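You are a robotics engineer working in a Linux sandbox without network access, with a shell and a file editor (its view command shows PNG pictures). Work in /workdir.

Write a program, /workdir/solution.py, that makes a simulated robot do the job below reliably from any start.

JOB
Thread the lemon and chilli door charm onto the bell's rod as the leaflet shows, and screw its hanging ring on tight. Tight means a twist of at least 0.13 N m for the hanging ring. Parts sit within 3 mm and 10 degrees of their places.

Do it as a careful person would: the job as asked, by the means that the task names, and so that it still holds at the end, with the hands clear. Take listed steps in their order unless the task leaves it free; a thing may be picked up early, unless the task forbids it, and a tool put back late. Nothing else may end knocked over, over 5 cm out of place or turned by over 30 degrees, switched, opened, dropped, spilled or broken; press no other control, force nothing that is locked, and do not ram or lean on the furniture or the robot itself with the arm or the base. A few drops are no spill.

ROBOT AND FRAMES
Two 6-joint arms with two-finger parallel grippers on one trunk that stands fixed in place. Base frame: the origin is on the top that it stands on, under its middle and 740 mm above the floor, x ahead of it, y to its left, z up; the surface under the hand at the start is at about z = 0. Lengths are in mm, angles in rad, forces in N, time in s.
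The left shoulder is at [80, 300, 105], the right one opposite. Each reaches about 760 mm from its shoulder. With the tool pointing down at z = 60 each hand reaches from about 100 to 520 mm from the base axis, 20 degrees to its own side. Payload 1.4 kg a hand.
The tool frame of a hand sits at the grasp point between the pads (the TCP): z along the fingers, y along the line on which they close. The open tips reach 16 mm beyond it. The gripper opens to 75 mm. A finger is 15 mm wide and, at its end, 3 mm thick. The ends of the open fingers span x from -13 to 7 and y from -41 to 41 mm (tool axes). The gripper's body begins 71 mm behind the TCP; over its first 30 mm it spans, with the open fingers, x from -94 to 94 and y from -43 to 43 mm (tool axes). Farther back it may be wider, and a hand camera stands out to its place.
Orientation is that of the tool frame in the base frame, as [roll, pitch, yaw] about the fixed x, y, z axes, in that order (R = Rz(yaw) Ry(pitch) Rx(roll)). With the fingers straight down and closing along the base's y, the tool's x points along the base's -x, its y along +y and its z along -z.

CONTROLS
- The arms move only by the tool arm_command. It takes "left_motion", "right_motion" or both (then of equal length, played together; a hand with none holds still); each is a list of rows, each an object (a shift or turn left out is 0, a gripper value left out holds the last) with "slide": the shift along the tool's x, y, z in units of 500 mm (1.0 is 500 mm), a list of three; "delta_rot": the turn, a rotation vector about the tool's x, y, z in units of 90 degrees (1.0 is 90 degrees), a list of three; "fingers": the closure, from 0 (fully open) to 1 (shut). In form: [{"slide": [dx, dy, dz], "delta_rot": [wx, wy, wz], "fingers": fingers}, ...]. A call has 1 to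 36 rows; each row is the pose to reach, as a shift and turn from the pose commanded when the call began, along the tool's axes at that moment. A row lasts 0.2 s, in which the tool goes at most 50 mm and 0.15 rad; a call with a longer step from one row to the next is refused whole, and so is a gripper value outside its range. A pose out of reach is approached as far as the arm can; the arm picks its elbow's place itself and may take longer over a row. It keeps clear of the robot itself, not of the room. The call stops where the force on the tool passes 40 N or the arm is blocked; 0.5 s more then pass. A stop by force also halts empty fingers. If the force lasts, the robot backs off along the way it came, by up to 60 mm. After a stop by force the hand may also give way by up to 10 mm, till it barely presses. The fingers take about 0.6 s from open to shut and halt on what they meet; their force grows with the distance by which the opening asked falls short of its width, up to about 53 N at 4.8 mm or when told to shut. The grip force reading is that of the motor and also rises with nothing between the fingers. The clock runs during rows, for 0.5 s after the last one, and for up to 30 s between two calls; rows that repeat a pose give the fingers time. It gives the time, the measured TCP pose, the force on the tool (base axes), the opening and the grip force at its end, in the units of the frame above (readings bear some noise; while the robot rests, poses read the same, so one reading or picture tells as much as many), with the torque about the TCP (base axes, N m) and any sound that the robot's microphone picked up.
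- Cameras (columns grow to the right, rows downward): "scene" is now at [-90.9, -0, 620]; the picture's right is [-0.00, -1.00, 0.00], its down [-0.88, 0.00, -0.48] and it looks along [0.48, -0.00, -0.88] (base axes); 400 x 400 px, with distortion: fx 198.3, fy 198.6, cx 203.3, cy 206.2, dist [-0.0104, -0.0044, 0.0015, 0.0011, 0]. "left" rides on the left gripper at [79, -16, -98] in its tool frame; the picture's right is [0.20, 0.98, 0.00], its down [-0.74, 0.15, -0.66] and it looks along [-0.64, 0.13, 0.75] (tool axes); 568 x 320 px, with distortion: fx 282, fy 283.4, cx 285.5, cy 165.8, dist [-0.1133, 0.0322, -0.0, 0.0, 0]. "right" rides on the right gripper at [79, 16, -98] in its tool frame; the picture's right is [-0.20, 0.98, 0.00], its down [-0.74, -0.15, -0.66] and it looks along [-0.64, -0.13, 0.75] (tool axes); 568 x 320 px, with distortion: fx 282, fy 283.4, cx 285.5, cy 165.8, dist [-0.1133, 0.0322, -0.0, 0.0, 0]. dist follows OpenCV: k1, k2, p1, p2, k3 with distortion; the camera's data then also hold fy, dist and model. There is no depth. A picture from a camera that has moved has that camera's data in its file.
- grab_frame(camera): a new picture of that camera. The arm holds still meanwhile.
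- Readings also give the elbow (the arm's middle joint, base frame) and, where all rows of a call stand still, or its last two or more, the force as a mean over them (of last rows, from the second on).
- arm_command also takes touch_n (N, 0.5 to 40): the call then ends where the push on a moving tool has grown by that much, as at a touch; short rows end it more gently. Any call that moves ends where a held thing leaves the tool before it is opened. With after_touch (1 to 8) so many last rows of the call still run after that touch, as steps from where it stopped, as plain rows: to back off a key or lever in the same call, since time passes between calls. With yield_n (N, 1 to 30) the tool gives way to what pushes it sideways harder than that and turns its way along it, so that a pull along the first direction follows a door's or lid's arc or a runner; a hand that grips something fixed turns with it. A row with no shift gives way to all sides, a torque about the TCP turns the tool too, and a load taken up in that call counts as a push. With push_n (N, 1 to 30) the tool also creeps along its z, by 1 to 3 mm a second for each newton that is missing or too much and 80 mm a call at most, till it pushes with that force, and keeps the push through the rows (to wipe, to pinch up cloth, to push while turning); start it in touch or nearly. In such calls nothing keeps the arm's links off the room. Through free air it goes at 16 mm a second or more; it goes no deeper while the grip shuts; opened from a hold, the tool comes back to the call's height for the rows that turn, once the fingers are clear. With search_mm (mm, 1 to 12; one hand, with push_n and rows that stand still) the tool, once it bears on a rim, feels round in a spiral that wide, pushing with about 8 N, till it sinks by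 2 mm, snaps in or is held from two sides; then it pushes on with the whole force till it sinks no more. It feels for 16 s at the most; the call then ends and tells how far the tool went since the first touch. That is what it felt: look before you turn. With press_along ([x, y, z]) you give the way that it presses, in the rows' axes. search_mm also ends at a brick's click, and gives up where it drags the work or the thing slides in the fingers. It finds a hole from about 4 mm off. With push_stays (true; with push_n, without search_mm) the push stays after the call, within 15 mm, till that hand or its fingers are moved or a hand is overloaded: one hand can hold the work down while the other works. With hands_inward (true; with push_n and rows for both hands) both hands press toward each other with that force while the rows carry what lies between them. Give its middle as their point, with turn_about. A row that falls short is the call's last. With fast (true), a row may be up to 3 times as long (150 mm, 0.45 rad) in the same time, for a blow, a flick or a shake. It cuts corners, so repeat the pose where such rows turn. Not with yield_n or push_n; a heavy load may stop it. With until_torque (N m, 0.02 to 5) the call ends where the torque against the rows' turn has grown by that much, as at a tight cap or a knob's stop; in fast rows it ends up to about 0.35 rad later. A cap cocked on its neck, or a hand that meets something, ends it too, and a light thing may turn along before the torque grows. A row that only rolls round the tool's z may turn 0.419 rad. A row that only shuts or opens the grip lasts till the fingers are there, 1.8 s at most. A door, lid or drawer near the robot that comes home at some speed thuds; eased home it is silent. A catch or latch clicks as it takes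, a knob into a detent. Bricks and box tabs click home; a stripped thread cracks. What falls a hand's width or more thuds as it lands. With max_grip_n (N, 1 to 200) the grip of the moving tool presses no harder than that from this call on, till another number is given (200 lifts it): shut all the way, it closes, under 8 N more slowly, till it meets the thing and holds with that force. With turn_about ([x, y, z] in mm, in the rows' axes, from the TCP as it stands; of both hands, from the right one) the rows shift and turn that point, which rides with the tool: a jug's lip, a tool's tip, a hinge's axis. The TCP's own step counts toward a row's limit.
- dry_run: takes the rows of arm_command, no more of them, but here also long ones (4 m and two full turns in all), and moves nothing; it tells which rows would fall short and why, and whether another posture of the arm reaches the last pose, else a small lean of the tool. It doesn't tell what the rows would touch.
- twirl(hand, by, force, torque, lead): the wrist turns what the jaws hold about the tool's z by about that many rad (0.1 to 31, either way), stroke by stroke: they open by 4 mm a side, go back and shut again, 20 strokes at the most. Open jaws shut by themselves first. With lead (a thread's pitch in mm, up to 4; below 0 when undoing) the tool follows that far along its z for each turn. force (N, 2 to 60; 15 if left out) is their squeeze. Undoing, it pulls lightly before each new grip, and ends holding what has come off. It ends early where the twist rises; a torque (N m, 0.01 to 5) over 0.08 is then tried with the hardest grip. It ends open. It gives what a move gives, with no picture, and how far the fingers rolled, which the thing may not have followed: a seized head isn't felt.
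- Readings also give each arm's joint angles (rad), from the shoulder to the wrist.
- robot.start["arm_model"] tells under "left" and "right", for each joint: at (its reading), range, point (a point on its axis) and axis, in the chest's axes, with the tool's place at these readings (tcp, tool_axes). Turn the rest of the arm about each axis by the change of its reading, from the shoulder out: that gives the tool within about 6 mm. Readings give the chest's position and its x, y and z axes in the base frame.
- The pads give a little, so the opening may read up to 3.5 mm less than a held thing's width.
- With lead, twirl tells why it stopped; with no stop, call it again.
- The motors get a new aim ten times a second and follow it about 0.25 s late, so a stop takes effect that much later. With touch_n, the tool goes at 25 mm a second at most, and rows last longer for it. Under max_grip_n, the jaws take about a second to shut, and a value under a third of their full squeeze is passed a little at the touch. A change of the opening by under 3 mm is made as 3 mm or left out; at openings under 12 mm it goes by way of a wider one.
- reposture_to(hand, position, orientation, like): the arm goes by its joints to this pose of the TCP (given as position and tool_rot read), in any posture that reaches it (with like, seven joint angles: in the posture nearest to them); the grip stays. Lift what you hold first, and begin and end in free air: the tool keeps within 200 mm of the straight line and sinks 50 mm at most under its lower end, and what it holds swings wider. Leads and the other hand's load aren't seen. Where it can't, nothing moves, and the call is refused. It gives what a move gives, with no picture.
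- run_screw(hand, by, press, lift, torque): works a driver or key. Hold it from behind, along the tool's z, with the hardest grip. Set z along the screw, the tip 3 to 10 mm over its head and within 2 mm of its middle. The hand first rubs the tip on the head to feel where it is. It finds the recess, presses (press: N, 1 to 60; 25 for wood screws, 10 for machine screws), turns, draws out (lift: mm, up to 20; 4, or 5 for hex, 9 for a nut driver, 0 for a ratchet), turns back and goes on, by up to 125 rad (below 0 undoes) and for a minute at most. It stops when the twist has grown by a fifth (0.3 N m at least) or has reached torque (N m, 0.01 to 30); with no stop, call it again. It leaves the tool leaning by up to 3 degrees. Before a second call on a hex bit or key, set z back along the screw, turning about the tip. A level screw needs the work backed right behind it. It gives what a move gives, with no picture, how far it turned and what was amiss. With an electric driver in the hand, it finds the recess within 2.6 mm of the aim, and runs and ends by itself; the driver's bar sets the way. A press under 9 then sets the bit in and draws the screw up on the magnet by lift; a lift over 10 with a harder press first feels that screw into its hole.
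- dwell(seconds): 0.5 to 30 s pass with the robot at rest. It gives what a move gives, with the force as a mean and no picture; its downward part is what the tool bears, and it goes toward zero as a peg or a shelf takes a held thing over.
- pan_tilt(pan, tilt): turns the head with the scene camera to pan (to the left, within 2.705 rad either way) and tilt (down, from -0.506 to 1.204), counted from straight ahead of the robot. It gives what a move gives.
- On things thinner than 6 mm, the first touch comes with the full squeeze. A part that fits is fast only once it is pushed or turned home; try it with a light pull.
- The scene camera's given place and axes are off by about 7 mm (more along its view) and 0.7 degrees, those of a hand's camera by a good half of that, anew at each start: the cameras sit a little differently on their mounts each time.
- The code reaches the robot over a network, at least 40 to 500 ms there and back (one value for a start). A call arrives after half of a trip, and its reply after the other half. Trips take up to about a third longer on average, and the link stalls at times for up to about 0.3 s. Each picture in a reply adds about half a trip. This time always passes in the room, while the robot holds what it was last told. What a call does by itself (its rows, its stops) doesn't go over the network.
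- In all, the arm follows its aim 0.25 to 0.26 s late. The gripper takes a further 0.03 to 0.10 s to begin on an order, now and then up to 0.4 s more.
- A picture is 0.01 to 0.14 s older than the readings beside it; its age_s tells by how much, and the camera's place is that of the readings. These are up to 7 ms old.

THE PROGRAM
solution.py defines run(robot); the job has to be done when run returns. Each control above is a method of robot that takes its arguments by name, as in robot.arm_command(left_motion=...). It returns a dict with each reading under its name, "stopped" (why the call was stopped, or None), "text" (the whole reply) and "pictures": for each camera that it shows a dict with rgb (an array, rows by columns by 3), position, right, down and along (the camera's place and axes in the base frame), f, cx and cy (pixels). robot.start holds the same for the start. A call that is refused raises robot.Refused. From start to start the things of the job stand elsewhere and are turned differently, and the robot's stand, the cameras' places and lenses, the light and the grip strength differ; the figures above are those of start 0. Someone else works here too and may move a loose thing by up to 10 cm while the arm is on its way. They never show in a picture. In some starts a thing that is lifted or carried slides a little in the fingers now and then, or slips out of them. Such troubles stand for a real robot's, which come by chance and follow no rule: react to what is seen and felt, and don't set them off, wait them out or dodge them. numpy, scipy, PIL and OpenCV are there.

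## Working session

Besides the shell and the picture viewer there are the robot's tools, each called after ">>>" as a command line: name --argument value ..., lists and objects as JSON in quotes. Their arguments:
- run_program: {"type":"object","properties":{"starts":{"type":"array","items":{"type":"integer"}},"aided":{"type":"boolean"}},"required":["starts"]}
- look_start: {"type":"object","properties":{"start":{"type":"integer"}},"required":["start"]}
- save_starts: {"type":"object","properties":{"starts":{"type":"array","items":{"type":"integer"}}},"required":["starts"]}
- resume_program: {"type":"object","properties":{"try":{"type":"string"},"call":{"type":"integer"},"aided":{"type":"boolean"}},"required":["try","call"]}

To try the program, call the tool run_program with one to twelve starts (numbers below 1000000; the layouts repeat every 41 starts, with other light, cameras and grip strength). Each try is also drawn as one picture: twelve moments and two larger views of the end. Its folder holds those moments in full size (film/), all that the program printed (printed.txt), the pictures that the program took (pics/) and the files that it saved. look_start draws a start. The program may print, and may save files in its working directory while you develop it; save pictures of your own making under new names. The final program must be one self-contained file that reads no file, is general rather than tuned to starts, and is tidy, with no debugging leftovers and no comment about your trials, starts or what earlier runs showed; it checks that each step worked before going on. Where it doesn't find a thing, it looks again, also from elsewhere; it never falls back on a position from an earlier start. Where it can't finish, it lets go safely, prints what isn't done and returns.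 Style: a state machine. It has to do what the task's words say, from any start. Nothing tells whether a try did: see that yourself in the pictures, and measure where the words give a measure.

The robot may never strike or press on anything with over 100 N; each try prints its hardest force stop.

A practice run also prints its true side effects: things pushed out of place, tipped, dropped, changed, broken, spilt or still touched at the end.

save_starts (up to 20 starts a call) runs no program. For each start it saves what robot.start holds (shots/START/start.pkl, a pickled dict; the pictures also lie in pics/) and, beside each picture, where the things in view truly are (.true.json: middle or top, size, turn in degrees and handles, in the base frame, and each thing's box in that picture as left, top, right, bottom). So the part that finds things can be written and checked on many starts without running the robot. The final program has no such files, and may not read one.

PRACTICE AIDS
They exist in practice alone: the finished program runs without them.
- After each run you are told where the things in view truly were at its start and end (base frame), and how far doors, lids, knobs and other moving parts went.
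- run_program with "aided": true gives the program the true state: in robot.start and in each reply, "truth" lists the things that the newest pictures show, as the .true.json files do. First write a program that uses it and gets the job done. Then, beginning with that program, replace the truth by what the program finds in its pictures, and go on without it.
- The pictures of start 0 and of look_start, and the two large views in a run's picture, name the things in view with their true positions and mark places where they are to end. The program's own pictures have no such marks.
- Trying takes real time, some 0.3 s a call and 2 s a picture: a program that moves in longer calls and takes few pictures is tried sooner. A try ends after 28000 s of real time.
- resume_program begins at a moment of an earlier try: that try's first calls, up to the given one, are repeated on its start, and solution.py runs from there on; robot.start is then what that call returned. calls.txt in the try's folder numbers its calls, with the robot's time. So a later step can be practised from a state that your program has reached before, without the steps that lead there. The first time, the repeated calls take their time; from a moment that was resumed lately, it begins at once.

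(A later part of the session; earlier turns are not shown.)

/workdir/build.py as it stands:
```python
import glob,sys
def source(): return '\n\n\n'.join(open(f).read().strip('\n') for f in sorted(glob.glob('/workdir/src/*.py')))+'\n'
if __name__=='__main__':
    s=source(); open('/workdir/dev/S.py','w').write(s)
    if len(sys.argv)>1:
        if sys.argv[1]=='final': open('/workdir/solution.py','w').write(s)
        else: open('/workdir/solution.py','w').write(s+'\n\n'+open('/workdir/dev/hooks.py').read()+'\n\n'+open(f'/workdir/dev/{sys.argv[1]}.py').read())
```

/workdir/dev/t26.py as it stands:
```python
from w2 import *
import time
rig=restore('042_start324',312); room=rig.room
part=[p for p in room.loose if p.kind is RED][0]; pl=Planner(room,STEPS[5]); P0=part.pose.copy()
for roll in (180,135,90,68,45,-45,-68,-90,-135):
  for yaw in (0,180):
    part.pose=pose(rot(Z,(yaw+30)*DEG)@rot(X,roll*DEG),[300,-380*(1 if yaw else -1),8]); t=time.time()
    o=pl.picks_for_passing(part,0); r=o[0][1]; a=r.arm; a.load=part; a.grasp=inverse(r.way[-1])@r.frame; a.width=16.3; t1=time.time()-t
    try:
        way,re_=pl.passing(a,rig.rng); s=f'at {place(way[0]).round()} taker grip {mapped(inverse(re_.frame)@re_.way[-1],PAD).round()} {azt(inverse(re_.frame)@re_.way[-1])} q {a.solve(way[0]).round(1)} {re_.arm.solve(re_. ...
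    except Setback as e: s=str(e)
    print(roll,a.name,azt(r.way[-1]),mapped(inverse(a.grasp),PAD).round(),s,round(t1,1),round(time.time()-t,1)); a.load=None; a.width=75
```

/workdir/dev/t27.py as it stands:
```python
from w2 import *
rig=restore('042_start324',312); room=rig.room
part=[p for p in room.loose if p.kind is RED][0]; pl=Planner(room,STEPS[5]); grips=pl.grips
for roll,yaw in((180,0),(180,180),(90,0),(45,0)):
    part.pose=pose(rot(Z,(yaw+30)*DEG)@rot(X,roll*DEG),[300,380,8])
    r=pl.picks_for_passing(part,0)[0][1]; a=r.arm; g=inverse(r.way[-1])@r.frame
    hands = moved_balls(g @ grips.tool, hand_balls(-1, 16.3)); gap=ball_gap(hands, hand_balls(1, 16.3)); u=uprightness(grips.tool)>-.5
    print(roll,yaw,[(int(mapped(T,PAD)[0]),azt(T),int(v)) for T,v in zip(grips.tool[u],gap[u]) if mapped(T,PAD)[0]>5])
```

```bash
cd /workdir && cat src/75_parts.py
```

```text
# ------------------------------------------------------------------------------ the small parts

def robot_cover(view, room):
    """A mask of the robot.  It has no colour, so what is coloured stands in front of it."""
    feet, balls = [], [balls_along([-15, 0, 0], [-15, 0, 400], 58, 12)]
    for arm in room.arms:
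        limbs = arm_balls(arm, arm.q[None])[0]
        own = norm(place(arm.tool() @ arm.lens) - place(view.pose)) < 1
        shoulder = mapped(arm.links(arm.q)[0], arm.point[1])
        balls += [limbs[:8] if own else limbs + [0, 0, 0, 6], [[*shoulder, 54]]]
        feet += [mapped(arm.foot, slab(FOOT_HALF + 2, FOOT_TOP)),
                 mapped(arm.foot, lathe((COLUMN_RADIUS + 4, 0), (COLUMN_RADIUS + 10, COLUMN_TOP)))]
    coloured = np.any([colour(view.image) > 0.5 for colour in (yellow, brass, red, green)], axis=0)
    in_front = grown(grown(coloured.astype(np.uint8), -1), 6)
    return (view.cover(feet, 1) | view.cover_balls(np.vstack(balls))) & ~in_front


def clutter(view, room):
    """A mask of what looks like a part and is none: leaflet, bell, threaded parts and robot."""
    width, height = LEAFLET_SIZE + 8
    card = mapped(room.leaflet @ LEAFLET_CARD, box([-width / 2, 0, 0], [width / 2, 1, height]))
    bell = [mapped(room.block, lathe((31, 20), (31, 30), (20, 58), (8, BELL_TOP + 3))),
            mapped(room.rod, lathe((5, BELL_TOP), (5, ROD_TOP + 3)))]
    mask = view.cover([card] + bell, 1) | robot_cover(view, room)
    for part in room.threaded:
        mask |= view.cover_balls(part.balls() + [0, 0, 0, 3])
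    return mask


def well_seen(view, room, points):
    """Whether points on the table lie near enough and are seen steeply enough."""
    sight = place(view.pose) - points
    return room.on_table(points) & (norm(sight) < 400) & (unit(sight)[..., 2] > 0.5)


def patch_depth(view, kind, free):
    """How many pixels each pixel lies inside (or outside) the patches of a kind's colour."""
    mask = grown(grown(((kind.shapes[0].colour(view.image) > 0.4) & free).astype(np.uint8), 1), -1)
    contours, tree = cv2.findContours(mask, cv2.RETR_CCOMP, cv2.CHAIN_APPROX_SIMPLE)
    for contour, links in zip(contours, tree[0] if contours else []):
        if links[3] >= 0 and (kind is not RING or cv2.contourArea(contour) < 25):
            cv2.fillPoly(mask, [contour], 1)
    inside, outside = (cv2.distanceTransform(m, cv2.DIST_L2, 5) for m in (mask, 1 - mask))
    return np.where(mask, inside - 0.5, 0.5 - np.minimum(outside, 99))


def core_match(view, depth, kind, poses):
    """How well the patches fit round a kind's core in each pose: 1 at best."""
    middles = mapped(poses, kind.core[:, :3])
    inside = view.pick(depth, view.pixels(middles)) / view.scale(middles)
    return 1 - np.mean(np.minimum(np.abs(inside - kind.core[:, 3]) / (kind.core[:, 3] + 2), 2), -1)


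def dark_spot(view, kind, middle):
    """The direction from a round part's middle to the darkest spot on it."""
    ways = unit(np.random.default_rng(0).normal(size=(3000, 3)))
    ways = ways[ways @ unit(place(view.pose) - middle) > 0.55]
    level, scale = np.log(view.image[..., 1] + 0.05), view.scale(middle)
    level = cv2.GaussianBlur(level, (0, 0), 1.5 * scale)
    dip = cv2.morphologyEx(level, cv2.MORPH_BLACKHAT, np.ones((2 * int(4.5 * scale) + 1,) * 2))
    return ways[np.argmax(view.pick(dip, view.pixels(middle + 0.92 * kind.half * ways)))]


def guesses_at(view, depth, kind, point, floor, rng):
    """A few likely poses of a part whose fattest place is seen near a point."""
    rests = rot(Z, np.arange(24) * 15 * DEG)[:, None] @ axes(kind.rests)
    heights = floor + place(kind.rests)[:, 2]
    sight = point - place(view.pose)
    poses = pose(rests, point + sight * ((heights - point[2]) / sight[2])[:, None])
    if kind.round:
        spotted = pose(swing(Z, dark_spot(view, kind, point)), point)
        return [poses[0, 0], spotted, *poses[:12:3, 2], *poses[::6, 1]]
    guesses = []
    for options in poses.transpose(1, 0, 2, 3):
        for size in (1, 1, 0.5, 0.3):
            best = options[np.argsort(-core_match(view, depth, kind, options))[:8]]
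            steps = rng.normal(0, size, (50, 8, 6)) * [5, 5, 0, 3 * DEG, 3 * DEG, 8 * DEG]
            options = np.concatenate([best, nudged(best, steps).reshape(-1, 4, 4)])
        guesses.append(options[np.argmax(core_match(view, depth, kind, options))])
    return [T for T in guesses if core_match(view, depth, kind, T) > 0.45]


def best_fit(kind, guesses, views, shift=(4, 4, 2.5)):
    """The part that fits best from any of the guesses; its score is its outline's support."""
    turn = np.array([9, 4, 15] if kind in CHILLIES else [15, 15, 15]) * DEG
    bodies = [Body(kind.shapes + kind.mouths, T, (*shift, *turn), rot(Z, heading(T[:3, 0])))
              for T in guesses]
    for body in bodies:
        fit([body], views, (6, 5, 3, 2, 2))
    body = max(bodies, key=lambda body: body.support + body.closeness
               + 0.12 * (kind in CHILLIES and body.pose[2, 2] > 0.95))
    return Part(kind, body.pose, body.support)


def spot_parts(view, room, rng):
    """All loose parts that a picture shows nearly whole."""
    free, parts = view.hidden == 0, []
    for kind in KINDS:
        depth, fat = patch_depth(view, kind, free), kind.core[0, 3]
        rows, columns = np.nonzero((depth > 1.5) & (depth >= cv2.dilate(depth, np.ones((9, 9)))))
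        for k in np.argsort(-depth[rows, columns]):
            pixel = np.array([columns[k], rows[k]])
            floor = room.floor(view.on_level(pixel, fat + 5)[0])
            point = view.on_level(pixel, floor + fat)[0]
            thickness = depth[rows[k], columns[k]] / view.scale(point)
            if not (view.pick(free, pixel) and 0.6 < thickness / fat < 1.45
                    and well_seen(view, room, point)):
                continue
            guesses = guesses_at(view, depth, kind, point, floor, rng)
            if not guesses:
                continue
            part = best_fit(kind, guesses, [view])
            if part.score > 0.55 and view.shows(view.pixels(part.balls()[:, :3])).mean() > 0.8:
                parts.append(part)
                free &= view.silhouette(kind.shapes, part.pose, 2) == 0
    return parts


def colour_shows(view, part):
    """Whether a picture has a part's colour where the part is taken to lie."""
    reach = part.kind.core[0, 3] / 2 if part.kind.round else 1.5
    points = mapped(part.pose, part.kind.core[:, :3])[:, None] + hoop(0 * Z, Z, reach, 6)
    return part.kind.shapes[0].colour(view.pick(view.image, view.pixels(points))).mean() > 0.3


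def find_on_rod(views, room, kind, heights, yaws):
    """The part that fits best on the rod at about one of the heights and yaws."""
    height, yaw = grid(heights, yaws)
    poses = room.on_rod(height, yaw)
    overlap, bodies = np.zeros(len(poses)), []
    for view in views:
        like = np.where(view.hidden, 0, np.sign(kind.shapes[0].colour(view.image) - 0.4))
        overlap += [like[view.cover_balls(balls) > 0].sum()
                    for balls in moved_balls(poses, kind.balls * [1, 1, 1, 0.75])]
    while len(bodies) < 4 and overlap.max() > -np.inf:
        k = np.argmax(overlap)
        alike = (np.abs(height - height[k]) < 5) & (np.abs(wrap(yaw - yaw[k])) < 14 * DEG)
        overlap[alike] = -np.inf
        bodies.append(Body(kind.shapes, poses[k], (1.5, 1.5, 3, DEG, DEG, 10 * DEG)))
        fit(bodies[-1:], views, (round(6 * views[0].scale(place(poses[k]))), 6, 4, 3, 2))
    body = max(bodies, key=lambda body: body.support + body.closeness)
    return Part(kind, body.pose, body.support)


def levelled(part):
    """A part's pose, set straight as far as it lies nearly as it would on a flat top."""
    T = part.pose
    if part.kind in CHILLIES and not part.roll():
        T = T @ pose(rot(X, -np.arctan2(T[2, 1], T[2, 2])))
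    ups = (part.kind.rests[:1] @ look_alikes(part.kind, 1))[:, 2, :3]
    up = ups[np.argmax(ups @ T[2, :3])]
    if angle_between(up, T[2, :3]) > (9 if part.kind.round else 4) * DEG:
        return T
    return T @ pose(swing(up, T[2, :3]))


def novelty(sight, earlier):
    """A merit for lines of sight that differ from the earlier ones."""
    return 2 * angle_between(sight[:, None], np.reshape(earlier, (-1, 3))).min(axis=1, initial=0.8)


class Scout:
    """Keeps track of the loose parts with the hands' cameras."""

    def __init__(self, rig):
        self.rig, self.room = rig, rig.room

    def view_of(self, target, distances, tilts, merit, first=None):
        """A picture of a point; merit rates the lines of sight.  None if no hand can take one.

        Unless an arm to try first is given, that is the one on the point's side.
        """
        first = first or self.room.arms[int(target[1] < 20)]
        for arm in (first, self.room.other(first)):
            self.rig.park(self.room.other(arm))
            q = self.rig.viewpoints(arm, target, distances, tilts, (12, 20), 15, 1000)
            sight = unit(target - place(arm.tool(q) @ arm.lens))
            q = self.rig.first_free(arm, q, merit(sight) - 0.15 * norm(q - arm.q))
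            if q is not None:
                self.rig.travel(arm, q)
                return self.rig.look(arm)
        return None

    def peer(self, target, distances, tilts, merit=lambda sight: -2 * sight[:, 2]):
        """Look at a point on the table; returns the picture and the loose parts in it."""
        view = self.view_of(target, distances, tilts, merit)
        return view, self.take_stock(view) if view else []

    def rod_views(self, arm, height, distances, along):
        """Up to three pictures of a spot on the rod, from different sides across a direction."""
        target, sights = mapped(self.room.rod, height * Z), []

        def merit(sight):
            return novelty(sight, sights) - 4 * np.abs(sight[:, 2] + 0.5) - np.abs(sight @ along)

        for _ in range(3):
            view = self.view_of(target, distances, (10, 50), merit, arm)
            if view is not None:
                sights.append(unit(target - place(view.pose)))
                yield view

    def inspect_rod(self, step, arm):
        """Measure a step's part on the rod; None if it shows from no side."""
        heights = np.arange(step.seat, ROD_TOP + 4, 4)
        yaws = [0.0] if step.kind.round else np.arange(45) * 8 * DEG
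        along = 0 * X if step.yaw is None else self.room.on_rod(0, step.yaw)[:3, 0]
        for view in self.rod_views(arm, step.seat, (175, 230), along):
            part = find_on_rod([view], self.room, step.kind, heights, yaws)
            if part.score > 0.45:
                return part
        return None

    def inspect_chillies(self, arm):
        """Measure how the threaded chillies are turned; the upper ones hide the lower ones."""
        room = self.room
        stack = [(step, part) for step, part in zip(STEPS, room.threaded) if part.kind in CHILLIES]
        middle = np.mean([step.seat for step, _ in stack]) - 8
        views = list(self.rod_views(arm, middle, (205, 250), 0 * X))
        if not views:
            raise Setback("there is no place from which to see the chillies")
        for step, part in reversed(stack):
            seen = find_on_rod(views, room, part.kind, [step.seat], np.arange(45) * 8 * DEG)
            if seen.score < 0.35:
                raise Setback(f"a {part.kind.name} does not show on the rod")
            part.pose = room.on_rod(step.seat, room.yaw_of(seen.pose))
            for view in views:
                view.hide(part.kind.shapes, seen.pose)
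        return stack

    def take_stock(self, view):
        """Bring the list of loose parts up to date with a picture; returns the parts seen."""
        room = self.room
        view.hidden = view.hidden | clutter(view, room)
        found = spot_parts(view, room, self.rig.rng)

        def in_view(points):
            return well_seen(view, room, points) & view.shows(view.pixels(points), 1)

        def outdated(part):
            if any(new.kind is part.kind and norm(place(new.pose) - place(part.pose)) < 16
                   for new in found):
                return True
            return in_view(part.balls()[:, :3]).all() and not colour_shows(view, part)

        room.loose = [part for part in room.loose if not outdated(part)] + found
        room.seen |= in_view(TABLE_SPOTS[:, None] + hoop(8 * Z, Z, 35, 6)).all(axis=1)
        return found

    def search(self, kind, near):
        """Look over the table, outward from a point, till a part of that kind is known."""
        room = self.room
        left = room.gap(np.c_[TABLE_SPOTS + 40 * Z, 0 * TABLE_SPOTS[:, 0]][:, None]) > 5
        left &= room.on_table(TABLE_SPOTS, 35)
        while not any(part.kind is kind for part in room.loose):
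            left &= ~room.seen
            if not left.any():
                room.seen[:] = False
                raise Setback(f"no {kind.name} is in sight", weight=7)
            spot = TABLE_SPOTS[left][np.argmin(norm(TABLE_SPOTS[left] - near))]
            left &= norm(TABLE_SPOTS - spot) > 45
            self.peer(spot, (270, 340), (-10, 25))
        return [part for part in room.loose if part.kind is kind]

    def inspect(self, part):
        """Measure a part in close pictures from different sides; returns it as measured.

        A round part's axis is sure only from a picture that looks into its hole.
        """
        kind, views, guesses, sights, measured = part.kind, [], [], [], False

        def merit(sight):
            value = novelty(sight, sights) - sight[:, 2]
            if kind.round:
                value += 2 * ramp(np.abs(sight @ part.pose[:3, 2]), 0.4, 0.7)
            return value

        for _ in range(4):
            middle = part.balls()[:, :3].mean(axis=0)
            view, found = self.peer(middle, (190, 240), (-10, 32), merit)
            if view is None:
                break
            measured = False
            sights.append(unit(middle - place(view.pose)))
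            same = [new for new in found
                    if new.kind is kind and norm(place(new.pose) - place(part.pose)) < 25]
            if not same and part not in self.room.loose:
                break
            part = same[0] if same else part
            views.append(view)
            guesses.append(part.pose)
            if len(views) >= 2:
                rolled = part.pose @ pose(rot(X, -part.roll()) @ axes(kind.rests))
                joint = best_fit(kind, guesses + list(rolled) * (kind in CHILLIES), views[-3:])
                measured = joint.score > 0.7
            if measured:
                part.pose, part.score = levelled(joint), joint.score
                part.sunk = np.clip(self.room.depth_of(part), -2, 3.5)
                part.pose = shifted(part.pose, part.sunk * Z)
                if not kind.round or np.abs(sights[-3:] @ part.pose[:3, 2]).max() > 0.6:
                    break
        if not measured:
            self.room.forget(part)
            raise Setback(f"the {kind.name} could not be measured")
        return part
```

```bash
cd /workdir && sed -n 1,295p src/30_shapes.py; cat dev/w2.py
```

```text
# ------------------------------------------------------------------------------ colours
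# Each function tells from 0 to 1 how well white-balanced pixels match a material.

def tints(rgb):
    """Log ratios of red and of blue to green, and the brightness (the table's is about 1)."""
    logs = np.log(rgb + 0.03)
    return logs[..., 0] - logs[..., 1], logs[..., 2] - logs[..., 1], rgb[..., 1]


def yellow(rgb):
    r, b, _ = tints(rgb)
    return ramp(b, -0.45, -0.75) * ramp(r, 0.30, 0.20) * ramp(r, -0.25, -0.12)


def brass(rgb):
    r, b, _ = tints(rgb)
    return ramp(b + r, -0.22, -0.42) * ramp(r, 0.02, 0.10) * ramp(r, 0.65, 0.5)


def wood(rgb):
    r, b, _ = tints(rgb)
    return ramp(r, 0.09, 0.18) * ramp(r, 0.8, 0.6) * ramp(b + r, -0.5, -0.3) * ramp(b, 0.05, -0.05)


def red(rgb):
    r, b, _ = tints(rgb)
    return ramp(r + b, 0.25, 0.5) * ramp(r, 0.3, 0.5)


def green(rgb):
    r, b, _ = tints(rgb)
    return ramp(r, -0.12, -0.3) * ramp(b, -0.1, -0.3)


def steel(rgb):
    r, b, _ = tints(rgb)
    return ramp(b - r, -0.05, 0.1)


def shade(rgb):
    return ramp(rgb[..., 1], 0.6, 0.3)


def pitch_dark(rgb):
    return ramp(rgb[..., 1], 0.2, 0.08)


def black(rgb):
    r, b, v = tints(rgb)
    return ramp(v, 0.55, 0.38) * ramp(np.abs(r), 0.22, 0.12) * ramp(b, -0.2, -0.08)


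# ------------------------------------------------------------------------------ shapes

class Shape:
    """A union of convex pieces of one colour; each piece is given by its corners.

    A flat mark on a surface is seen only from the side that it is facing.
    """

    def __init__(self, colour, pieces, facing=None):
        self.colour, self.corners, self.facing = colour, np.vstack(pieces), facing
        ends = np.cumsum([len(piece) for piece in pieces])
        self.pieces = np.split(np.arange(ends[-1]), ends[:-1])


def box(low, high):
    return np.array(list(itertools.product(*zip(low, high))), float)


def slab(half, top, bevel=0.7):
    return np.vstack([box([*-half, bevel], [*half, top - bevel]),
                      box([*(bevel - half), 0], [*(half - bevel), top])])


def hoop(middle, normal, radius, count=24):
    across = turned(swing(Z, normal), X) if normal[2] > -0.999 else X
    spokes = turned(rot(unit(normal), np.arange(count) * 2 * np.pi / count), across)
    return np.asarray(middle, float) + radius * spokes


def lathe(*profile, count=32):
    """A convex solid of revolution about z from (radius, z) pairs."""
    return np.vstack([hoop(z * Z, Z, radius, count) for radius, z in profile])


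def tube(spine):
    """Convex pieces along a spine of (x, y, z, radius) rows."""
    spine = np.array(spine, float)
    ahead = unit(np.gradient(spine[:, :3], axis=0))
    hoops = [hoop(row[:3], way, row[3], 16) for row, way in zip(spine, ahead)]
    return [np.vstack(pair) for pair in zip(hoops, hoops[1:])]


def mouths(colour, radius, half):
    """The two dark ends of a hole along z."""
    return [Shape(colour, [hoop(half * end, Z, radius)], end) for end in (Z, -Z)]


def balls_along(a, b, radius, count):
    return np.c_[np.linspace(a, b, count), np.full(count, radius)]


def moved_balls(T, balls):
    middles = mapped(T, balls[:, :3])
    return np.concatenate([middles, np.broadcast_to(balls[:, 3:], middles.shape[:-1] + (1,))], -1)


# ------------------------------------------------------------------------------ the things
# Block, board, tray and leaflet have their origin on the table and y toward the back wall.

TABLE_HALF, TABLE_MIDDLE = np.array([700.0, 400.0]), 25 * Y           # in the block's frame
BLOCK_HALF, BLOCK_TOP = np.array([65.0, 65.0]), 20.0
BOARD_HALF, BOARD_TOP = np.array([85.0, 80.0]), 10.0
TRAY_HALF, TRAY_FLOOR, TRAY_RIM = np.array([85.0, 120.0]), 4.0, 12.0
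BELL_TOP, ROD_TOP = 60.0, 208.0
BLOCK = [Shape(wood, [slab(BLOCK_HALF, BLOCK_TOP), lathe((37, BLOCK_TOP), (37, 28))])]
BOARD = [Shape(wood, [slab(BOARD_HALF, BOARD_TOP)])]
TRAY = [Shape(steel, [np.vstack([hoop([*(corner * (TRAY_HALF - 12)), z], Z, radius)
                                 for corner in itertools.product((1, -1), (1, -1))
                                 for z, radius in [(0, 9), (11, 12)]])])]
PEG_BALLS = np.array([[x, y, z, 3.5] for x, y in [(-40, 35), (45, 35), (0, -45)]
                      for z in (15, 21)])
BELL_BALLS = np.vstack([[[0, 0, 28, 28], [0, 0, 43, 20]],
                        np.c_[hoop(20 * Z, Z, 30, 16), np.full(16, 9)]])
ROD_BALLS = balls_along(BELL_TOP * Z, (ROD_TOP - 3) * Z, 3.5, 28)

# The card leans back.  Its print, as cells of little (+) and much (#) ink, identifies it.
LEAFLET_SIZE, LEAFLET_FOOT, LEAFLET_LEAN = np.array([420.0, 297.0]), -96.0, 30.5 * DEG
LEAFLET_CARD = pose(rot(X, -LEAFLET_LEAN), LEAFLET_FOOT * Y)
LEAFLET_PRINT = """
    .++.+.+++.+.....++++......................
    .++++++++.+.++++++#+......................
    .+.......+.....##+.....+#+.....++#......+.
    ...............++......+.........+........
    ............#+......##......#+......++....
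    ............#+.....+##......#.......#+....
    ....+.......+.......+.......#.......#+....
    ....##......##......++......#+......##....
    .+.....+++.....++#.....+.#.....++.........
    .+...............+............++..........
    ....#+......#+......++.......+............
    ...+##......##......##......+#............
    ....#+......#+......++....................
    ....#+......#+......++.....+#++...........
    .....................+++.+###++...........
    ..........#+.................+##+.........
    .........###+.............+.########+.....
    ..........##.............############.....
    ..........##.............###########......
    ..........##................######........
    ..........+...................++..........""".split()


def rod_shapes(bare_from):
    return [Shape(brass, [lathe((2.5, bare_from), (2.5, ROD_TOP - 3), (1, ROD_TOP), count=16)])]


# A part has its origin in the middle of its hole, and the hole along z.
#   shapes, mouths: what is seen of it      balls: what it fills
#   core: balls that touch its outline from whatever side it is seen, the fattest first
#   half: half the hole's length            rests: its poses when it lies on a flat top
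#   round: whether it looks the same when spun about its hole or turned end for end
@dataclass(eq=False)
class Kind:
    name: str
    shapes: list
    mouths: list
    balls: np.ndarray
    core: np.ndarray
    half: float
    rests: np.ndarray
    round: bool


POD = np.array([[-30.8, 2.7, 0, 4.2], [-27.8, 2.6, 0, 7.2], [-20.8, 1.7, 0, 8.4],
                [-10.8, 0.8, 0, 8.2], [1.2, 0.3, 0, 8.4], [11.2, 0.7, 0, 8.0],
                [21.2, 1.9, 0, 7.0], [31.2, 3.8, 0, 5.2], [41.2, 6.4, 0, 3.1],
                [52.4, 10.2, 0, 0.7]])
STEM = np.array([[-31.5, 2.2, 0, 2.9], [-38, 3.8, 0, 2.0], [-44.5, 9.5, 0, 1.7]])
EYE_MIDDLE = 20.8 * Z
EYE = np.array([[*(EYE_MIDDLE + 12.1 * rot(Y, a)[:, 2]), 2.8]
                for a in np.arange(-1, 26) * 15 * DEG])


def resting(*rows):
    """Poses from a height, a tilt about x and a spin about the hole."""
    height, tilt, spin = np.array(rows, float).T
    return pose(rot(X, tilt * DEG) @ rot(Z, spin * DEG), height[:, None] * Z)


def chilli(name, colour):
    pod = [np.clip(piece, [-99, -99, -7], [99, 99, 7]) for piece in tube(POD)]
    balls = np.vstack([POD, STEM, (POD[2:-1] + POD[3:]) / 2])
    balls[:, 3] = np.clip(balls[:, 3], 2, 7.5)
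    return Kind(name, [Shape(colour, pod), Shape(green, tube(STEM))], [], balls,
                POD[[4, 1, 2, 3, 5, 6, 7, 8, 9]], 7.0,
                resting((7, 0, 0), (9, -56, 0), (9, -124, 0), (7, 180, 0)), False)


BEAD = Kind("coal bead", [Shape(black, [lathe((6, -8), (11.5, -4), (11.5, 4), (6, 8))])],
            mouths(pitch_dark, 3.7, 7.2), np.c_[hoop(0 * Z, Z, 4.5, 6), np.full(6, 7.7)],
            np.array([[0, 0, 0, 10.3]]), 8.0,
            resting((8, 0, 0), (10.5, 45, 0), (11.3, 90, 0)), True)
LEMON = Kind("lemon", [Shape(yellow, [lathe(*[(22.65 * np.cos(a) ** 0.85, 25.7 * np.sin(a))
                                              for a in np.linspace(-1.38, 1.38, 17)])])],
             mouths(shade, 3.7, 23.8), balls_along(-3 * Z, 3 * Z, 22.5, 2),
             np.array([[0, 0, 0, 22.6]]), 25.0,
             resting((25, 0, 0), (24, 50, 0), (22.4, 90, 0)), True)
CHILLIES = GREEN, RED = chilli("green chilli", green), chilli("red chilli", red)
RING = Kind("hanging ring", [Shape(brass, [lathe((7.45, -6.5), (7.45, 7.2))] + tube(EYE)[1:-1])],
            [], np.vstack([[[0, 0, 0, 7.6]], EYE[1:-2:2]]),
            np.vstack([[[0, 0, 0, 7.2]], EYE[1:-2:2]]), 6.5,
            resting((8.4, 100, 0), (8.6, 78, 0), (14, 120, 0), (11, 105, 45), (11, 105, -45)),
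            False)
KINDS = [LEMON, RED, GREEN, RING, BEAD]

# The leaflet's steps: the part, the height at which its middle comes to rest on the rod, and for
# a chilli its turn about the rod, as the leaflet's view from above shows it.
Step = namedtuple("Step", "kind seat yaw")
STEPS = [Step(BEAD, 68.0, None), Step(LEMON, 101.0, None), Step(GREEN, 133.0, 1 * DEG),
         Step(RED, 147.0, 170 * DEG), Step(GREEN, 161.0, 15.5 * DEG),
         Step(RED, 175.0, 186.5 * DEG), Step(GREEN, 189.0, -7 * DEG), Step(RING, 205.5, None)]
RING_DRAG = -3 * DEG                  # how far the ring takes the top chilli along as it seats
TIGHT_NM = 0.13
FLIP, HALF_TURN = pose(rot(X, np.pi)), pose(rot(Z, np.pi))


def look_alikes(kind, count):
    """Turns of a part that change nothing; count is the number of spins for a round one."""
    if not kind.round:
        return np.array([np.eye(4), HALF_TURN][:1 + (kind is RING)])
    spins = pose(rot(Z, np.arange(count) * 2 * np.pi / count))
    return np.concatenate([spins, spins @ FLIP])


class Part:
    def __init__(self, kind, T, score=0.0):
        self.kind, self.pose, self.score = kind, T, score
        self.sunk = 0.0               # how much lower than that it seemed to lie

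    def balls(self):
        return moved_balls(self.pose, self.kind.balls)

    def roll(self):
        """How far a chilli is rolled about its length; 0 if it lies about right side up."""
        roll = np.arctan2(self.pose[2, 1], self.pose[2, 2])
        return roll if self.kind in CHILLIES and abs(roll) > 22 * DEG else 0.0


# ------------------------------------------------------------------------------ the hands

def finger_pieces(width):
    """The convex pieces of both fingers' ends in the tool frame, as the own camera sees them."""
    sections = [(14.8, -5.3, 6.55, 0.0, 2.9, 2.9), (-10.6, -28.4, 5.95, 0.85, 7.8, 3.1),
                (-57.2, -71.0, 5.2, 5.2, 28.0, 11.2)]
    pieces = []
    for side in (1, -1):
        cuts = [[[x, side * (width / 2 + y), z]
                 for x, y in [(far, inner), (near, inner), (near, outer), (far, far_outer)]]
                for z, far, near, inner, outer, far_outer in sections]
        pieces += [np.vstack(pair) for pair in zip(cuts, cuts[1:])]
    return pieces


def hand_pieces(width):
    """Convex pieces that take in all of the hand that can show in a picture."""
    roots = [np.vstack([box([-75, side * (width / 2 + 5), -72], [9, side * (width / 2 + 18), -57]),
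                        box([-20, side * (width / 2 + 5), -72], [9, side * (width / 2 + 31), -54])])
             for side in (1, -1)]
    return finger_pieces(width) + roots + [box([-85, -48, -90], [12, 48, -70])]


def finger_balls():
    """Balls that fill a finger whose inner face is at y = 0."""
    rows = []
    for z, radius in [(14.5, 1.5), (10, 2), (5, 2.5), (-1, 3.2), (-8, 4), (-17, 5.5), (-28, 8),
                      (-42, 11.5), (-58, 16)]:
        far = np.interp(z, [-46, -41, -30, -15.5, 16], [-99, -80, -55, -36, -4.5]) + 0.7 * radius
        near = 7 - 0.7 * radius
        count = int((near - far) / max(1.7 * radius, 4.5)) + 2
        rows.append(balls_along([far, radius, z], [near, radius, z], radius, count))
    return np.vstack(rows)


FINGER_BALLS = finger_balls()


def hand_balls(side, width):
    finger = FINGER_BALLS + [0, width / 2, 0, 0]
    rail = [[x, y, -81, 17] for x in (-85, -58, -30, -3) for y in (-30, 0, 30)]
    motor = [[-44, 0, z, 33] for z in (-112, -135)]
    stalk = balls_along([-10, -5 * side, -130], [70, -15 * side, -110], 8, 7)
    return np.vstack([finger, finger * [1, -1, 1, 1], rail, motor, stalk,
                      [[86, -17.4 * side, -106, 17]]])
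from d import *
class Rb:
    def __init__(s,st): s.start=st
def restore(run,tag):
    d=pickle.load(open(f'/workdir/runs/{run}/state_{tag}.pkl','rb')); rig=Rig(Rb(d['start'])); K={k.name:k for k in KINDS}; P=lambda p:Part(K[p[0]],p[1],p[2])
    vars(rig.room).update(d['room']); rig.room.loose=[P(p) for p in d['loose']]; rig.room.threaded=[P(p) for p in d['threaded']]
    for a,s in zip(rig.arms,d['arms']): a.set_calibration(s.pop('cal')); l=s.pop('load'); a.load=l and P(l); vars(a).update(s)
    if hasattr(rig.room,'choose_parking'): rig.room.choose_parking()
    return rig
def at(run,call):
    import re
    tags=sorted(int(re.findall(r'state_(\d+)',f)[0]) for f in glob.glob(f'/workdir/runs/{run}/state_*')); rig=restore(run,max(t for t in tags if t<=call)); L=load(run)
    x=[x for n,k,x in L['log'][:call] if n=='arm_command'][-1]
    for a in rig.arms: a.note(x)
    return rig,L
if __name__=='__main__':
  for run,call,i in [('036_start208',53,0),('036_start208',410,0),('036_start223',315,1),('036_start208',429,0),('036_start208',439,0),('036_start208',478,0)]:
    rig,L=at(run,call); a=rig.arms[i]; room=rig.room
    B=arm_balls(a,a.q[None],as_read=True); T=arm_balls(a,a.q[None])
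    print(run,call,'robot gap',room.robot_gap(a,B,room.other(a).q),'cam',(B[0,-1,:3]-a.point[0]*[1,1,0]).round(),'wall',(mapped(inverse(room.block),T[0,:,:3])[:,1]+T[0,:,3]).max().round())
    foot=pose(p=a.point[0]*[1,1,0]); print('   foot',[(slab_gap(foot,np.array(h),t,B[0,:,:3])-B[0,:,3])[5:].min().round() for h,t in [([38,102],22),([42,48],70),([38,102],67)]],'mast',(np.hypot(B[0,:,0]+15,B[0,:,1])-50-B[0,:,3]).min().round())
```

```bash
cd /workdir && python build.py && cd dev && python t26.py; python t27.py; cat d.py
```

```text
180 left az30 t-10 r-0 [-21.   2.  -0.] the red chilli can't be passed to the other hand 0.9 1.0
180 right az30 t20 r-0 [-21.   2.  -0.] at [229.  28. 319.] taker grip [21.  2.  0.] az0 t30 r0 q [ 0.9 -0.5  2.6 -1.1  0.8 -1.2] [ 0.5 -0.5  2.1  0.3  0.8  1.4] 0.9 2.2
135 left az30 t-10 r3 [-21.   2.  -0.] the red chilli can't be passed to the other hand 1.1 1.3
135 right az30 t20 r-3 [-21.   2.  -0.] at [376. -15. 215.] taker grip [21.  2. -0.] az-180 t20 r0 q [ 0.5 -0.3  2.3 -0.4  1.1  0.7] [ 0.5 -0.1  2.5 -0.8  1.   0.9] 1.1 2.2
90 left az30 t-0 r6 [-21.   2.   0.] the red chilli can't be passed to the other hand 0.9 1.0
90 right az30 t-10 r-6 [-21.   2.  -0.] at [260.  99. 193.] taker grip [11.  1.  0.] az0 t-0 r-0 q [0.9 0.2 1.6 0.5 0.8 0.4] [ 1.4 -0.6  2.3  0.9  2.1 -1.7] 0.9 2.7
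68 left az30 t-10 r-4 [-21.   2.   0.] the red chilli can't be passed to the other hand 0.9 1.1
68 right az30 t-10 r4 [-21.   2.  -0.] at [206. 100. 158.] taker grip [11.  1.  0.] az0 t0 r-0 q [1.  0.3 1.4 0.9 1.  0.4] [ 1.6 -0.5  2.3  1.   2.1 -1.2] 1.0 2.1
45 left az30 t-20 r-3 [-21.   2.  -0.] the red chilli can't be passed to the other hand 0.9 1.1
45 right az30 t-20 r3 [-21.   2.   0.] at [351. -41. 223.] taker grip [21.  2.  0.] az0 t-20 r0 q [ 1.1 -0.3  2.7 -0.9  2.5  1.8] [0.7 0.  1.6 0.9 1.7 1.9] 1.0 1.9
-45 left az30 t-0 r3 [-21.   1.   1.] the red chilli can't be passed to the other hand 1.0 1.1
-45 right az30 t-0 r-3 [-21.   1.   1.] the red chilli can't be passed to the other hand 1.0 1.3
-68 left az30 t-0 r4 [-21.  -0.   1.] the red chilli can't be passed to the other hand 1.0 1.1
-68 right az30 t-0 r-4 [-21.  -0.   1.] at [233.  99. 125.] taker grip [11.  1. -0.] az0 t0 r0 q [ 1.3  0.   1.9  0.5  1.4 -1.9] [ 0.4 -0.1  2.   0.9  1.   0.4] 1.0 1.8
-90 left az30 t-0 r-6 [-21.  -1.   0.] the red chilli can't be passed to the other hand 0.9 1.1
-90 right az30 t10 r6 [-21.  -1.   0.] at [ 265. -100.  163.] taker grip [21.  2.  0.] az0 t20 r-0 q [ 1.1 -0.7  2.4  0.6  1.8 -1.4] [0.8 0.5 1.2 0.9 0.9 0.3] 0.9 2.1
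-135 left az30 t-0 r-3 [-21.   1.  -1.] the red chilli can't be passed to the other hand 0.9 1.1
-135 right az30 t-0 r3 [-21.   1.  -1.] at [364. -31. 176.] taker grip [21.  2. -0.] az0 t30 r0 q [ 0.5 -0.3  2.5 -0.4  0.8 -1.3] [0.5 0.5 1.3 0.9 0.8 0.9] 1.0 2.2
180 0 [(11, 'az0 t-20 r0', 1), (11, 'az0 t-10 r0', 1), (11, 'az0 t-0 r0', 1), (11, 'az0 t10 r0', 1), (11, 'az0 t20 r0', 1), (11, 'az0 t30 r0', 1), (21, 'az0 t-20 r0', 7), (21, 'az0 t-10 r0', 6), (21, 'az0 t-0 r0', 6), (21, 'az0 t10 r0', 6), (21, 'az0 t20 r0', 6), (21, 'az0 t30 r0', 7), (11, 'az-180 t-20 r0', -3), (11, 'az-180 t-10 r0', 0), (11, 'az-180 t-0 r0', 1), (11, 'az-180 t10 r0', 1), (11, 'az-180 t20 r0', 1), (11, 'az-180 t30 r0', 2), (21, 'az-180 t-20 r0', 0), (21, 'az-180 t-10 r0', 5), (21, 'az-180 t-0 r0', 6), (21, 'az-180 t10 r0', 6), (21, 'az-180 t20 r0', 7), (21, 'az-180 t30 r0', 8)]
180 180 [(11, 'az0 t-20 r0', 16), (11, 'az0 t-10 r0', 17), (11, 'az0 t-0 r0', 17), (11, 'az0 t10 r0', 16), (11, 'az0 t20 r0', 14), (11, 'az0 t30 r0', 11), (21, 'az0 t-20 r0', 26), (21, 'az0 t-10 r0', 27), (21, 'az0 t-0 r0', 27), (21, 'az0 t10 r0', 26), (21, 'az0 t20 r0', 23), (21, 'az0 t30 r0', 20), (11, 'az-180 t-20 r0', -1), (11, 'az-180 t-10 r0', 1), (11, 'az-180 t-0 r0', 4), (11, 'az-180 t10 r0', 8), (11, 'az-180 t20 r0', 11), (11, 'az-180 t30 r0', 14), (21, 'az-180 t-20 r0', 1), (21, 'az-180 t-10 r0', 6), (21, 'az-180 t-0 r0', 11), (21, 'az-180 t10 r0', 16), (21, 'az-180 t20 r0', 20), (21, 'az-180 t30 r0', 23)]
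90 0 [(11, 'az0 t-20 r0', 1), (11, 'az0 t-10 r0', 0), (11, 'az0 t-0 r0', 0), (11, 'az0 t10 r0', -1), (11, 'az0 t20 r0', -2), (11, 'az0 t30 r0', -5), (21, 'az0 t-20 r0', 7), (21, 'az0 t-10 r0', 5), (21, 'az0 t-0 r0', 4), (21, 'az0 t10 r0', 2), (21, 'az0 t20 r0', 0), (21, 'az0 t30 r0', -2), (11, 'az-180 t-20 r0', -4), (11, 'az-180 t-10 r0', -4), (11, 'az-180 t-0 r0', -3), (11, 'az-180 t10 r0', -5), (11, 'az-180 t20 r0', -2), (11, 'az-180 t30 r0', -3), (21, 'az-180 t-20 r0', -6), (21, 'az-180 t-10 r0', -3), (21, 'az-180 t-0 r0', -3), (21, 'az-180 t10 r0', -1), (21, 'az-180 t20 r0', -1), (21, 'az-180 t30 r0', 1)]
45 0 [(11, 'az0 t-20 r0', -23), (11, 'az0 t-10 r0', -27), (11, 'az0 t-0 r0', -23), (11, 'az0 t10 r0', -20), (11, 'az0 t20 r0', -18), (11, 'az0 t30 r0', -16), (21, 'az0 t-20 r0', -21), (21, 'az0 t-10 r0', -23), (21, 'az0 t-0 r0', -27), (21, 'az0 t10 r0', -22), (21, 'az0 t20 r0', -22), (21, 'az0 t30 r0', -19), (11, 'az-180 t-20 r0', -15), (11, 'az-180 t-10 r0', -16), (11, 'az-180 t-0 r0', -21), (11, 'az-180 t10 r0', -16), (11, 'az-180 t20 r0', -20), (11, 'az-180 t30 r0', -19), (21, 'az-180 t-20 r0', -18), (21, 'az-180 t-10 r0', -23), (21, 'az-180 t-0 r0', -18), (21, 'az-180 t10 r0', -21), (21, 'az-180 t20 r0', -19), (21, 'az-180 t30 r0', -23)]
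from S import *
import S,pickle,time,json,glob
from lib import show,load,th,ths
np.set_printoptions(precision=2,suppress=True,linewidth=170)
def start(k): return pickle.load(open(f'/workdir/shots/{k}/start.pkl','rb'))
def truth(k):
    T={}
    for f in glob.glob(f'/workdir/shots/{k}/pics/*.true.json'):
        for t in json.load(open(f))['things']: T[(t['name'],tuple(t['centre']))]=t
    return {'truth':list(T.values())}
def draw(view,items,at=None,r=None,px=400,cam=None,gam=.8):
    """items: (shapes,T); crop round a world point"""
    old=view.pose
    if cam is not None: view.pose=cam
    im=(255*np.clip(view.image*.6,0,1)**gam).astype(np.uint8)
    im[view.hidden>0]=im[view.hidden>0]*[1,.8,1]
    if at is None: o=np.zeros(2);k=px/400*1.0; im=cv2.resize(im,None,fx=k,fy=k,interpolation=cv2.INTER_CUBIC)
    else:
        c=view.pixels(np.array(at,float)); rr=r*view.scale(np.array(at,float)); k=px/(2*rr); o=c-rr
        im=cv2.warpAffine(im,np.array([[k,0,(.5-o[0])*k-.5],[0,k,(.5-o[1])*k-.5]]),(px,px),flags=cv2.INTER_CUBIC)
    for shapes,T in items:
        for sh in shapes:
            p,u,n=view.outline(sh,T)
            if not len(p): continue
            m,c=view.edges(u,n,sh.colour,2)
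            for a,cc,mm in zip((u-o+.5)*k-.5,c,m): cv2.circle(im,tuple(int(v) for v in np.rint(a*4)),3,(0,255,255) if cc>.25 and abs(mm)<1.2 else (255,0,255),-1,cv2.LINE_AA,2)
    view.pose=old
    return im
def fitshape(make,x0,sd,sets,iters=(6,5,4,3,3,2,2,2),say=True):
    """make(x)->shapes; sets: list of (body,views). joint fit of the shape by numeric differences"""
    x0=np.array(x0,float); x=x0.copy(); sd=np.broadcast_to(sd,x.shape)*1.
    for reach in iters:
        shapes=make(x); D=[[ (b.corners-a.corners)/1e-3 for a,b in zip(shapes,make(x+1e-3*e))] for e in np.eye(len(x))]
        H=np.diag(sd**-2); g=-(x-x0)/sd**2; res=[]
        for body,views in sets:
            body.shapes=shapes; cams=fit([body],views,(reach,reach)); n=len(x)+6+6*len(views)
            A=np.zeros((n,n));b=np.zeros(n); pr=np.r_[np.zeros(len(x)),body.spread**-2,np.concatenate([v.spread**-2 for v in views])]
            aw=np.r_[np.zeros(len(x)),step_between(body.guess,body.pose),np.concatenate([step_between(v.pose,c) for v,c in zip(views,cams)])]
            for k,(v,c) in enumerate(zip(views,cams)):
                old=v.pose; v.pose=c
                for si,sh in enumerate(shapes):
                    p,u,nn=v.outline(sh,body.pose)
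                    if not len(p): continue
                    m,cl=v.edges(u,nn,sh.colour,reach); pull=v.pull(p,nn); C=mapped(body.pose,sh.corners); fl=v.flat(C)
                    hs=[pc[cv2.convexHull((fl[pc]*v.focal).astype(np.float32),returnPoints=False)[:,0]] for pc in sh.pieces]
                    a=np.concatenate(hs);bb=np.concatenate([np.roll(h,-1) for h in hs]); e=C[bb]-C[a]
                    t=np.clip(dot(p[:,None]-C[a],e)/(dot(e,e)+1e-12),0,1); j=norm(C[a]+t[...,None]*e-p[:,None]).argmin(1); t=t[np.arange(len(p)),j][:,None]
                    r=np.zeros((len(p),n))
                    for i in range(len(x)): r[:,i]=dot((D[i][si][a[j]]*(1-t)+D[i][si][bb[j]]*t)@axes(body.pose).T,pull)
                    r[:,len(x):len(x)+6]=np.c_[pull,np.cross(p-place(body.pose),pull)]; r[:,len(x)+6+6*k:len(x)+12+6*k]=-np.c_[pull,np.cross(p-place(c),pull)]
                    w=cl/(1+(m/(.5*reach))**2)**2; A+=(r.T*w)@r; b+=r.T@(w*m); res+=list(m[cl>.3])
                v.pose=old
            A+=np.diag(pr); b-=pr*aw; m=len(x); K=np.linalg.solve(A[m:,m:],np.c_[A[m:,:m],b[m:]])
            H+=A[:m,:m]-A[:m,m:]@K[:,:m]; g+=b[:m]-A[:m,m:]@K[:,m]
        x+=np.linalg.solve(H,g)
    if say: print('x',x,'\nsd',np.sqrt(np.diag(np.linalg.inv(H))),'medres',np.median(np.abs(res)).round(2),'support',np.mean([b.support for b,_ in sets]).round(2))
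    return x
def shots(run):
    """[(camera, picture, readings)] of a recorded run"""
    L=load(run); r=L['start']; out=[]
    for i,(n,k,x) in enumerate(L['log']):
        if n=='grab_frame': out.append((k['camera'],x['pictures'][k['camera']],r,i+1,x.get('truth')))
        elif 'left_position' in x: r=x
    return L['start'],out
class Replay:
    class Refused(Exception): pass
    def __init__(s,run,strict=True):
        L=load(run); s.start=L['start']; s.log=L['log']; s.i=0; s.strict=strict; s.last=s.start.get('truth')
    def __getattr__(s,n):
        def g(**k):
            if s.i>=len(s.log): raise SystemExit('end of log')
            a,b,r=s.log[s.i]; s.i+=1
            if a!=n: raise SystemExit(f'diverged at {s.i}: {n} vs {a}')
            if r.get('truth'): s.last=r['truth']
            return r
        return g
def calibrated(run):
    """rig with calibration from the stored sightings, and its hand views"""
    data=[d for d in pickle.load(open('/workdir/dev/sight.pkl','rb')) if d[0]==run]; rig=Rig(Replay(run)); st,sh=shots(run)
    p=[p for c,p,*_ in sh if c=='scene'][-1]; find_furniture(View(p,camera_pose(p),rig.gains['scene']),rig.room,rig.rng)
    calibrate(rig.room,[Sighting(rig.arms[d[1]=='right'],d[2],None,d[3],d[4]) for d in data]); V=[]
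    for cam,p,r,i,_ in sh:
        if cam=='scene': continue
        for a in rig.arms: a.note(r)
        a=rig.arms[cam=='right']; rig.robot=type('R',(),{'grab_frame':lambda s,camera:{'pictures':{cam:p}}})(); V.append(rig.look(a))
    return rig,V
NAMES={'coal bead':'coal bead','lemon':'resin lemon','green chilli':'resin chilli','red chilli':'resin chilli','hanging ring':'hanging ring'}
CENTRE={'coal bead':[0,0,0],'lemon':[0,0,0],'green chilli':[3.6,2.,0],'red chilli':[3.6,2.,0],'hanging ring':[0,0,14.6]}
def versus(part,T):
    k=part.kind; c=mapped(part.pose,CENTRE[k.name]); ts=th(T,NAMES[k.name])
    if not ts: return f'{k.name[:5]} {c.round(0)} ?'
    t=min(ts,key=lambda t:norm(c-t['centre'])); tilt=np.arccos(part.pose[2,2])/DEG
    s=f"{k.name[:5]} {part.score:.2f} {(c-t['centre']).round(1)} tilt {tilt:.0f}/{t['tilt']}"
    if not k.round: s+=f" yaw {wrap(heading(part.pose[:3,0])-t['yaw']*DEG)/DEG:.0f}"
    return s
class Stub:
    Refused=Exception
    def __init__(s,k): s.start=start(k)
def flat(t): return pose(rot(Z,t['yaw']*DEG),[*t['centre'][:2],0])
def truth_room(k,seed=0):
    rig=Rig(Stub(k)); room=rig.room; T=truth(k); rng=np.random.default_rng(seed)
    room.block=room.rod=flat(th(T,'threading block')[0]); room.board=flat(th(T,'lemon board')[0]); room.tray=flat(th(T,'chilli tray')[0]); room.leaflet=flat(th(T,'charm leaflet')[0]); room.seen[:]=True; room.choose_parking()
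    for name,kind in(('coal bead',BEAD),('resin lemon',LEMON)):
        for t in th(T,name): room.loose.append(Part(kind,pose(rot(Z,rng.uniform(0,7))@rot(X,t['tilt']*DEG),t['centre'])))
    for t in th(T,'hanging ring'):
        P=pose(rot(Z,t['yaw']*DEG)@rot(X,t['tilt']*DEG),t['centre'])@pose(p=-14.6*Z); room.loose.append(Part(RING,P))
    for t in th(T,'resin chilli'):
        l=mapped(inverse(room.tray),t['centre']); isred=t['centre'][2]>10 and min(abs(l[1]-2),abs(l[1]-45))<6
        room.loose.append(Part(RED if isred else GREEN,pose(rot(Z,t['yaw']*DEG),t['centre'])@pose(p=-np.array(CENTRE['red chilli']))))
    return rig
def azt(T): return f"az{heading(T[:3,1])/DEG-90:.0f} t{np.arctan2(-T[2,0],-T[2,2])/DEG:.0f} r{np.arcsin(T[2,1])/DEG:.0f}"
def rig_from(run,tag,k):
    import os
    src=open('/workdir/dev/hooks.py').read(); ns=dict(vars(S)); exec(src[src.index('def restore'):src.index('def quick')],ns); ns['pickle']=pickle
    return ns['restore'](Stub(k),f'/workdir/runs/{run}/state_{tag}.pkl')
```

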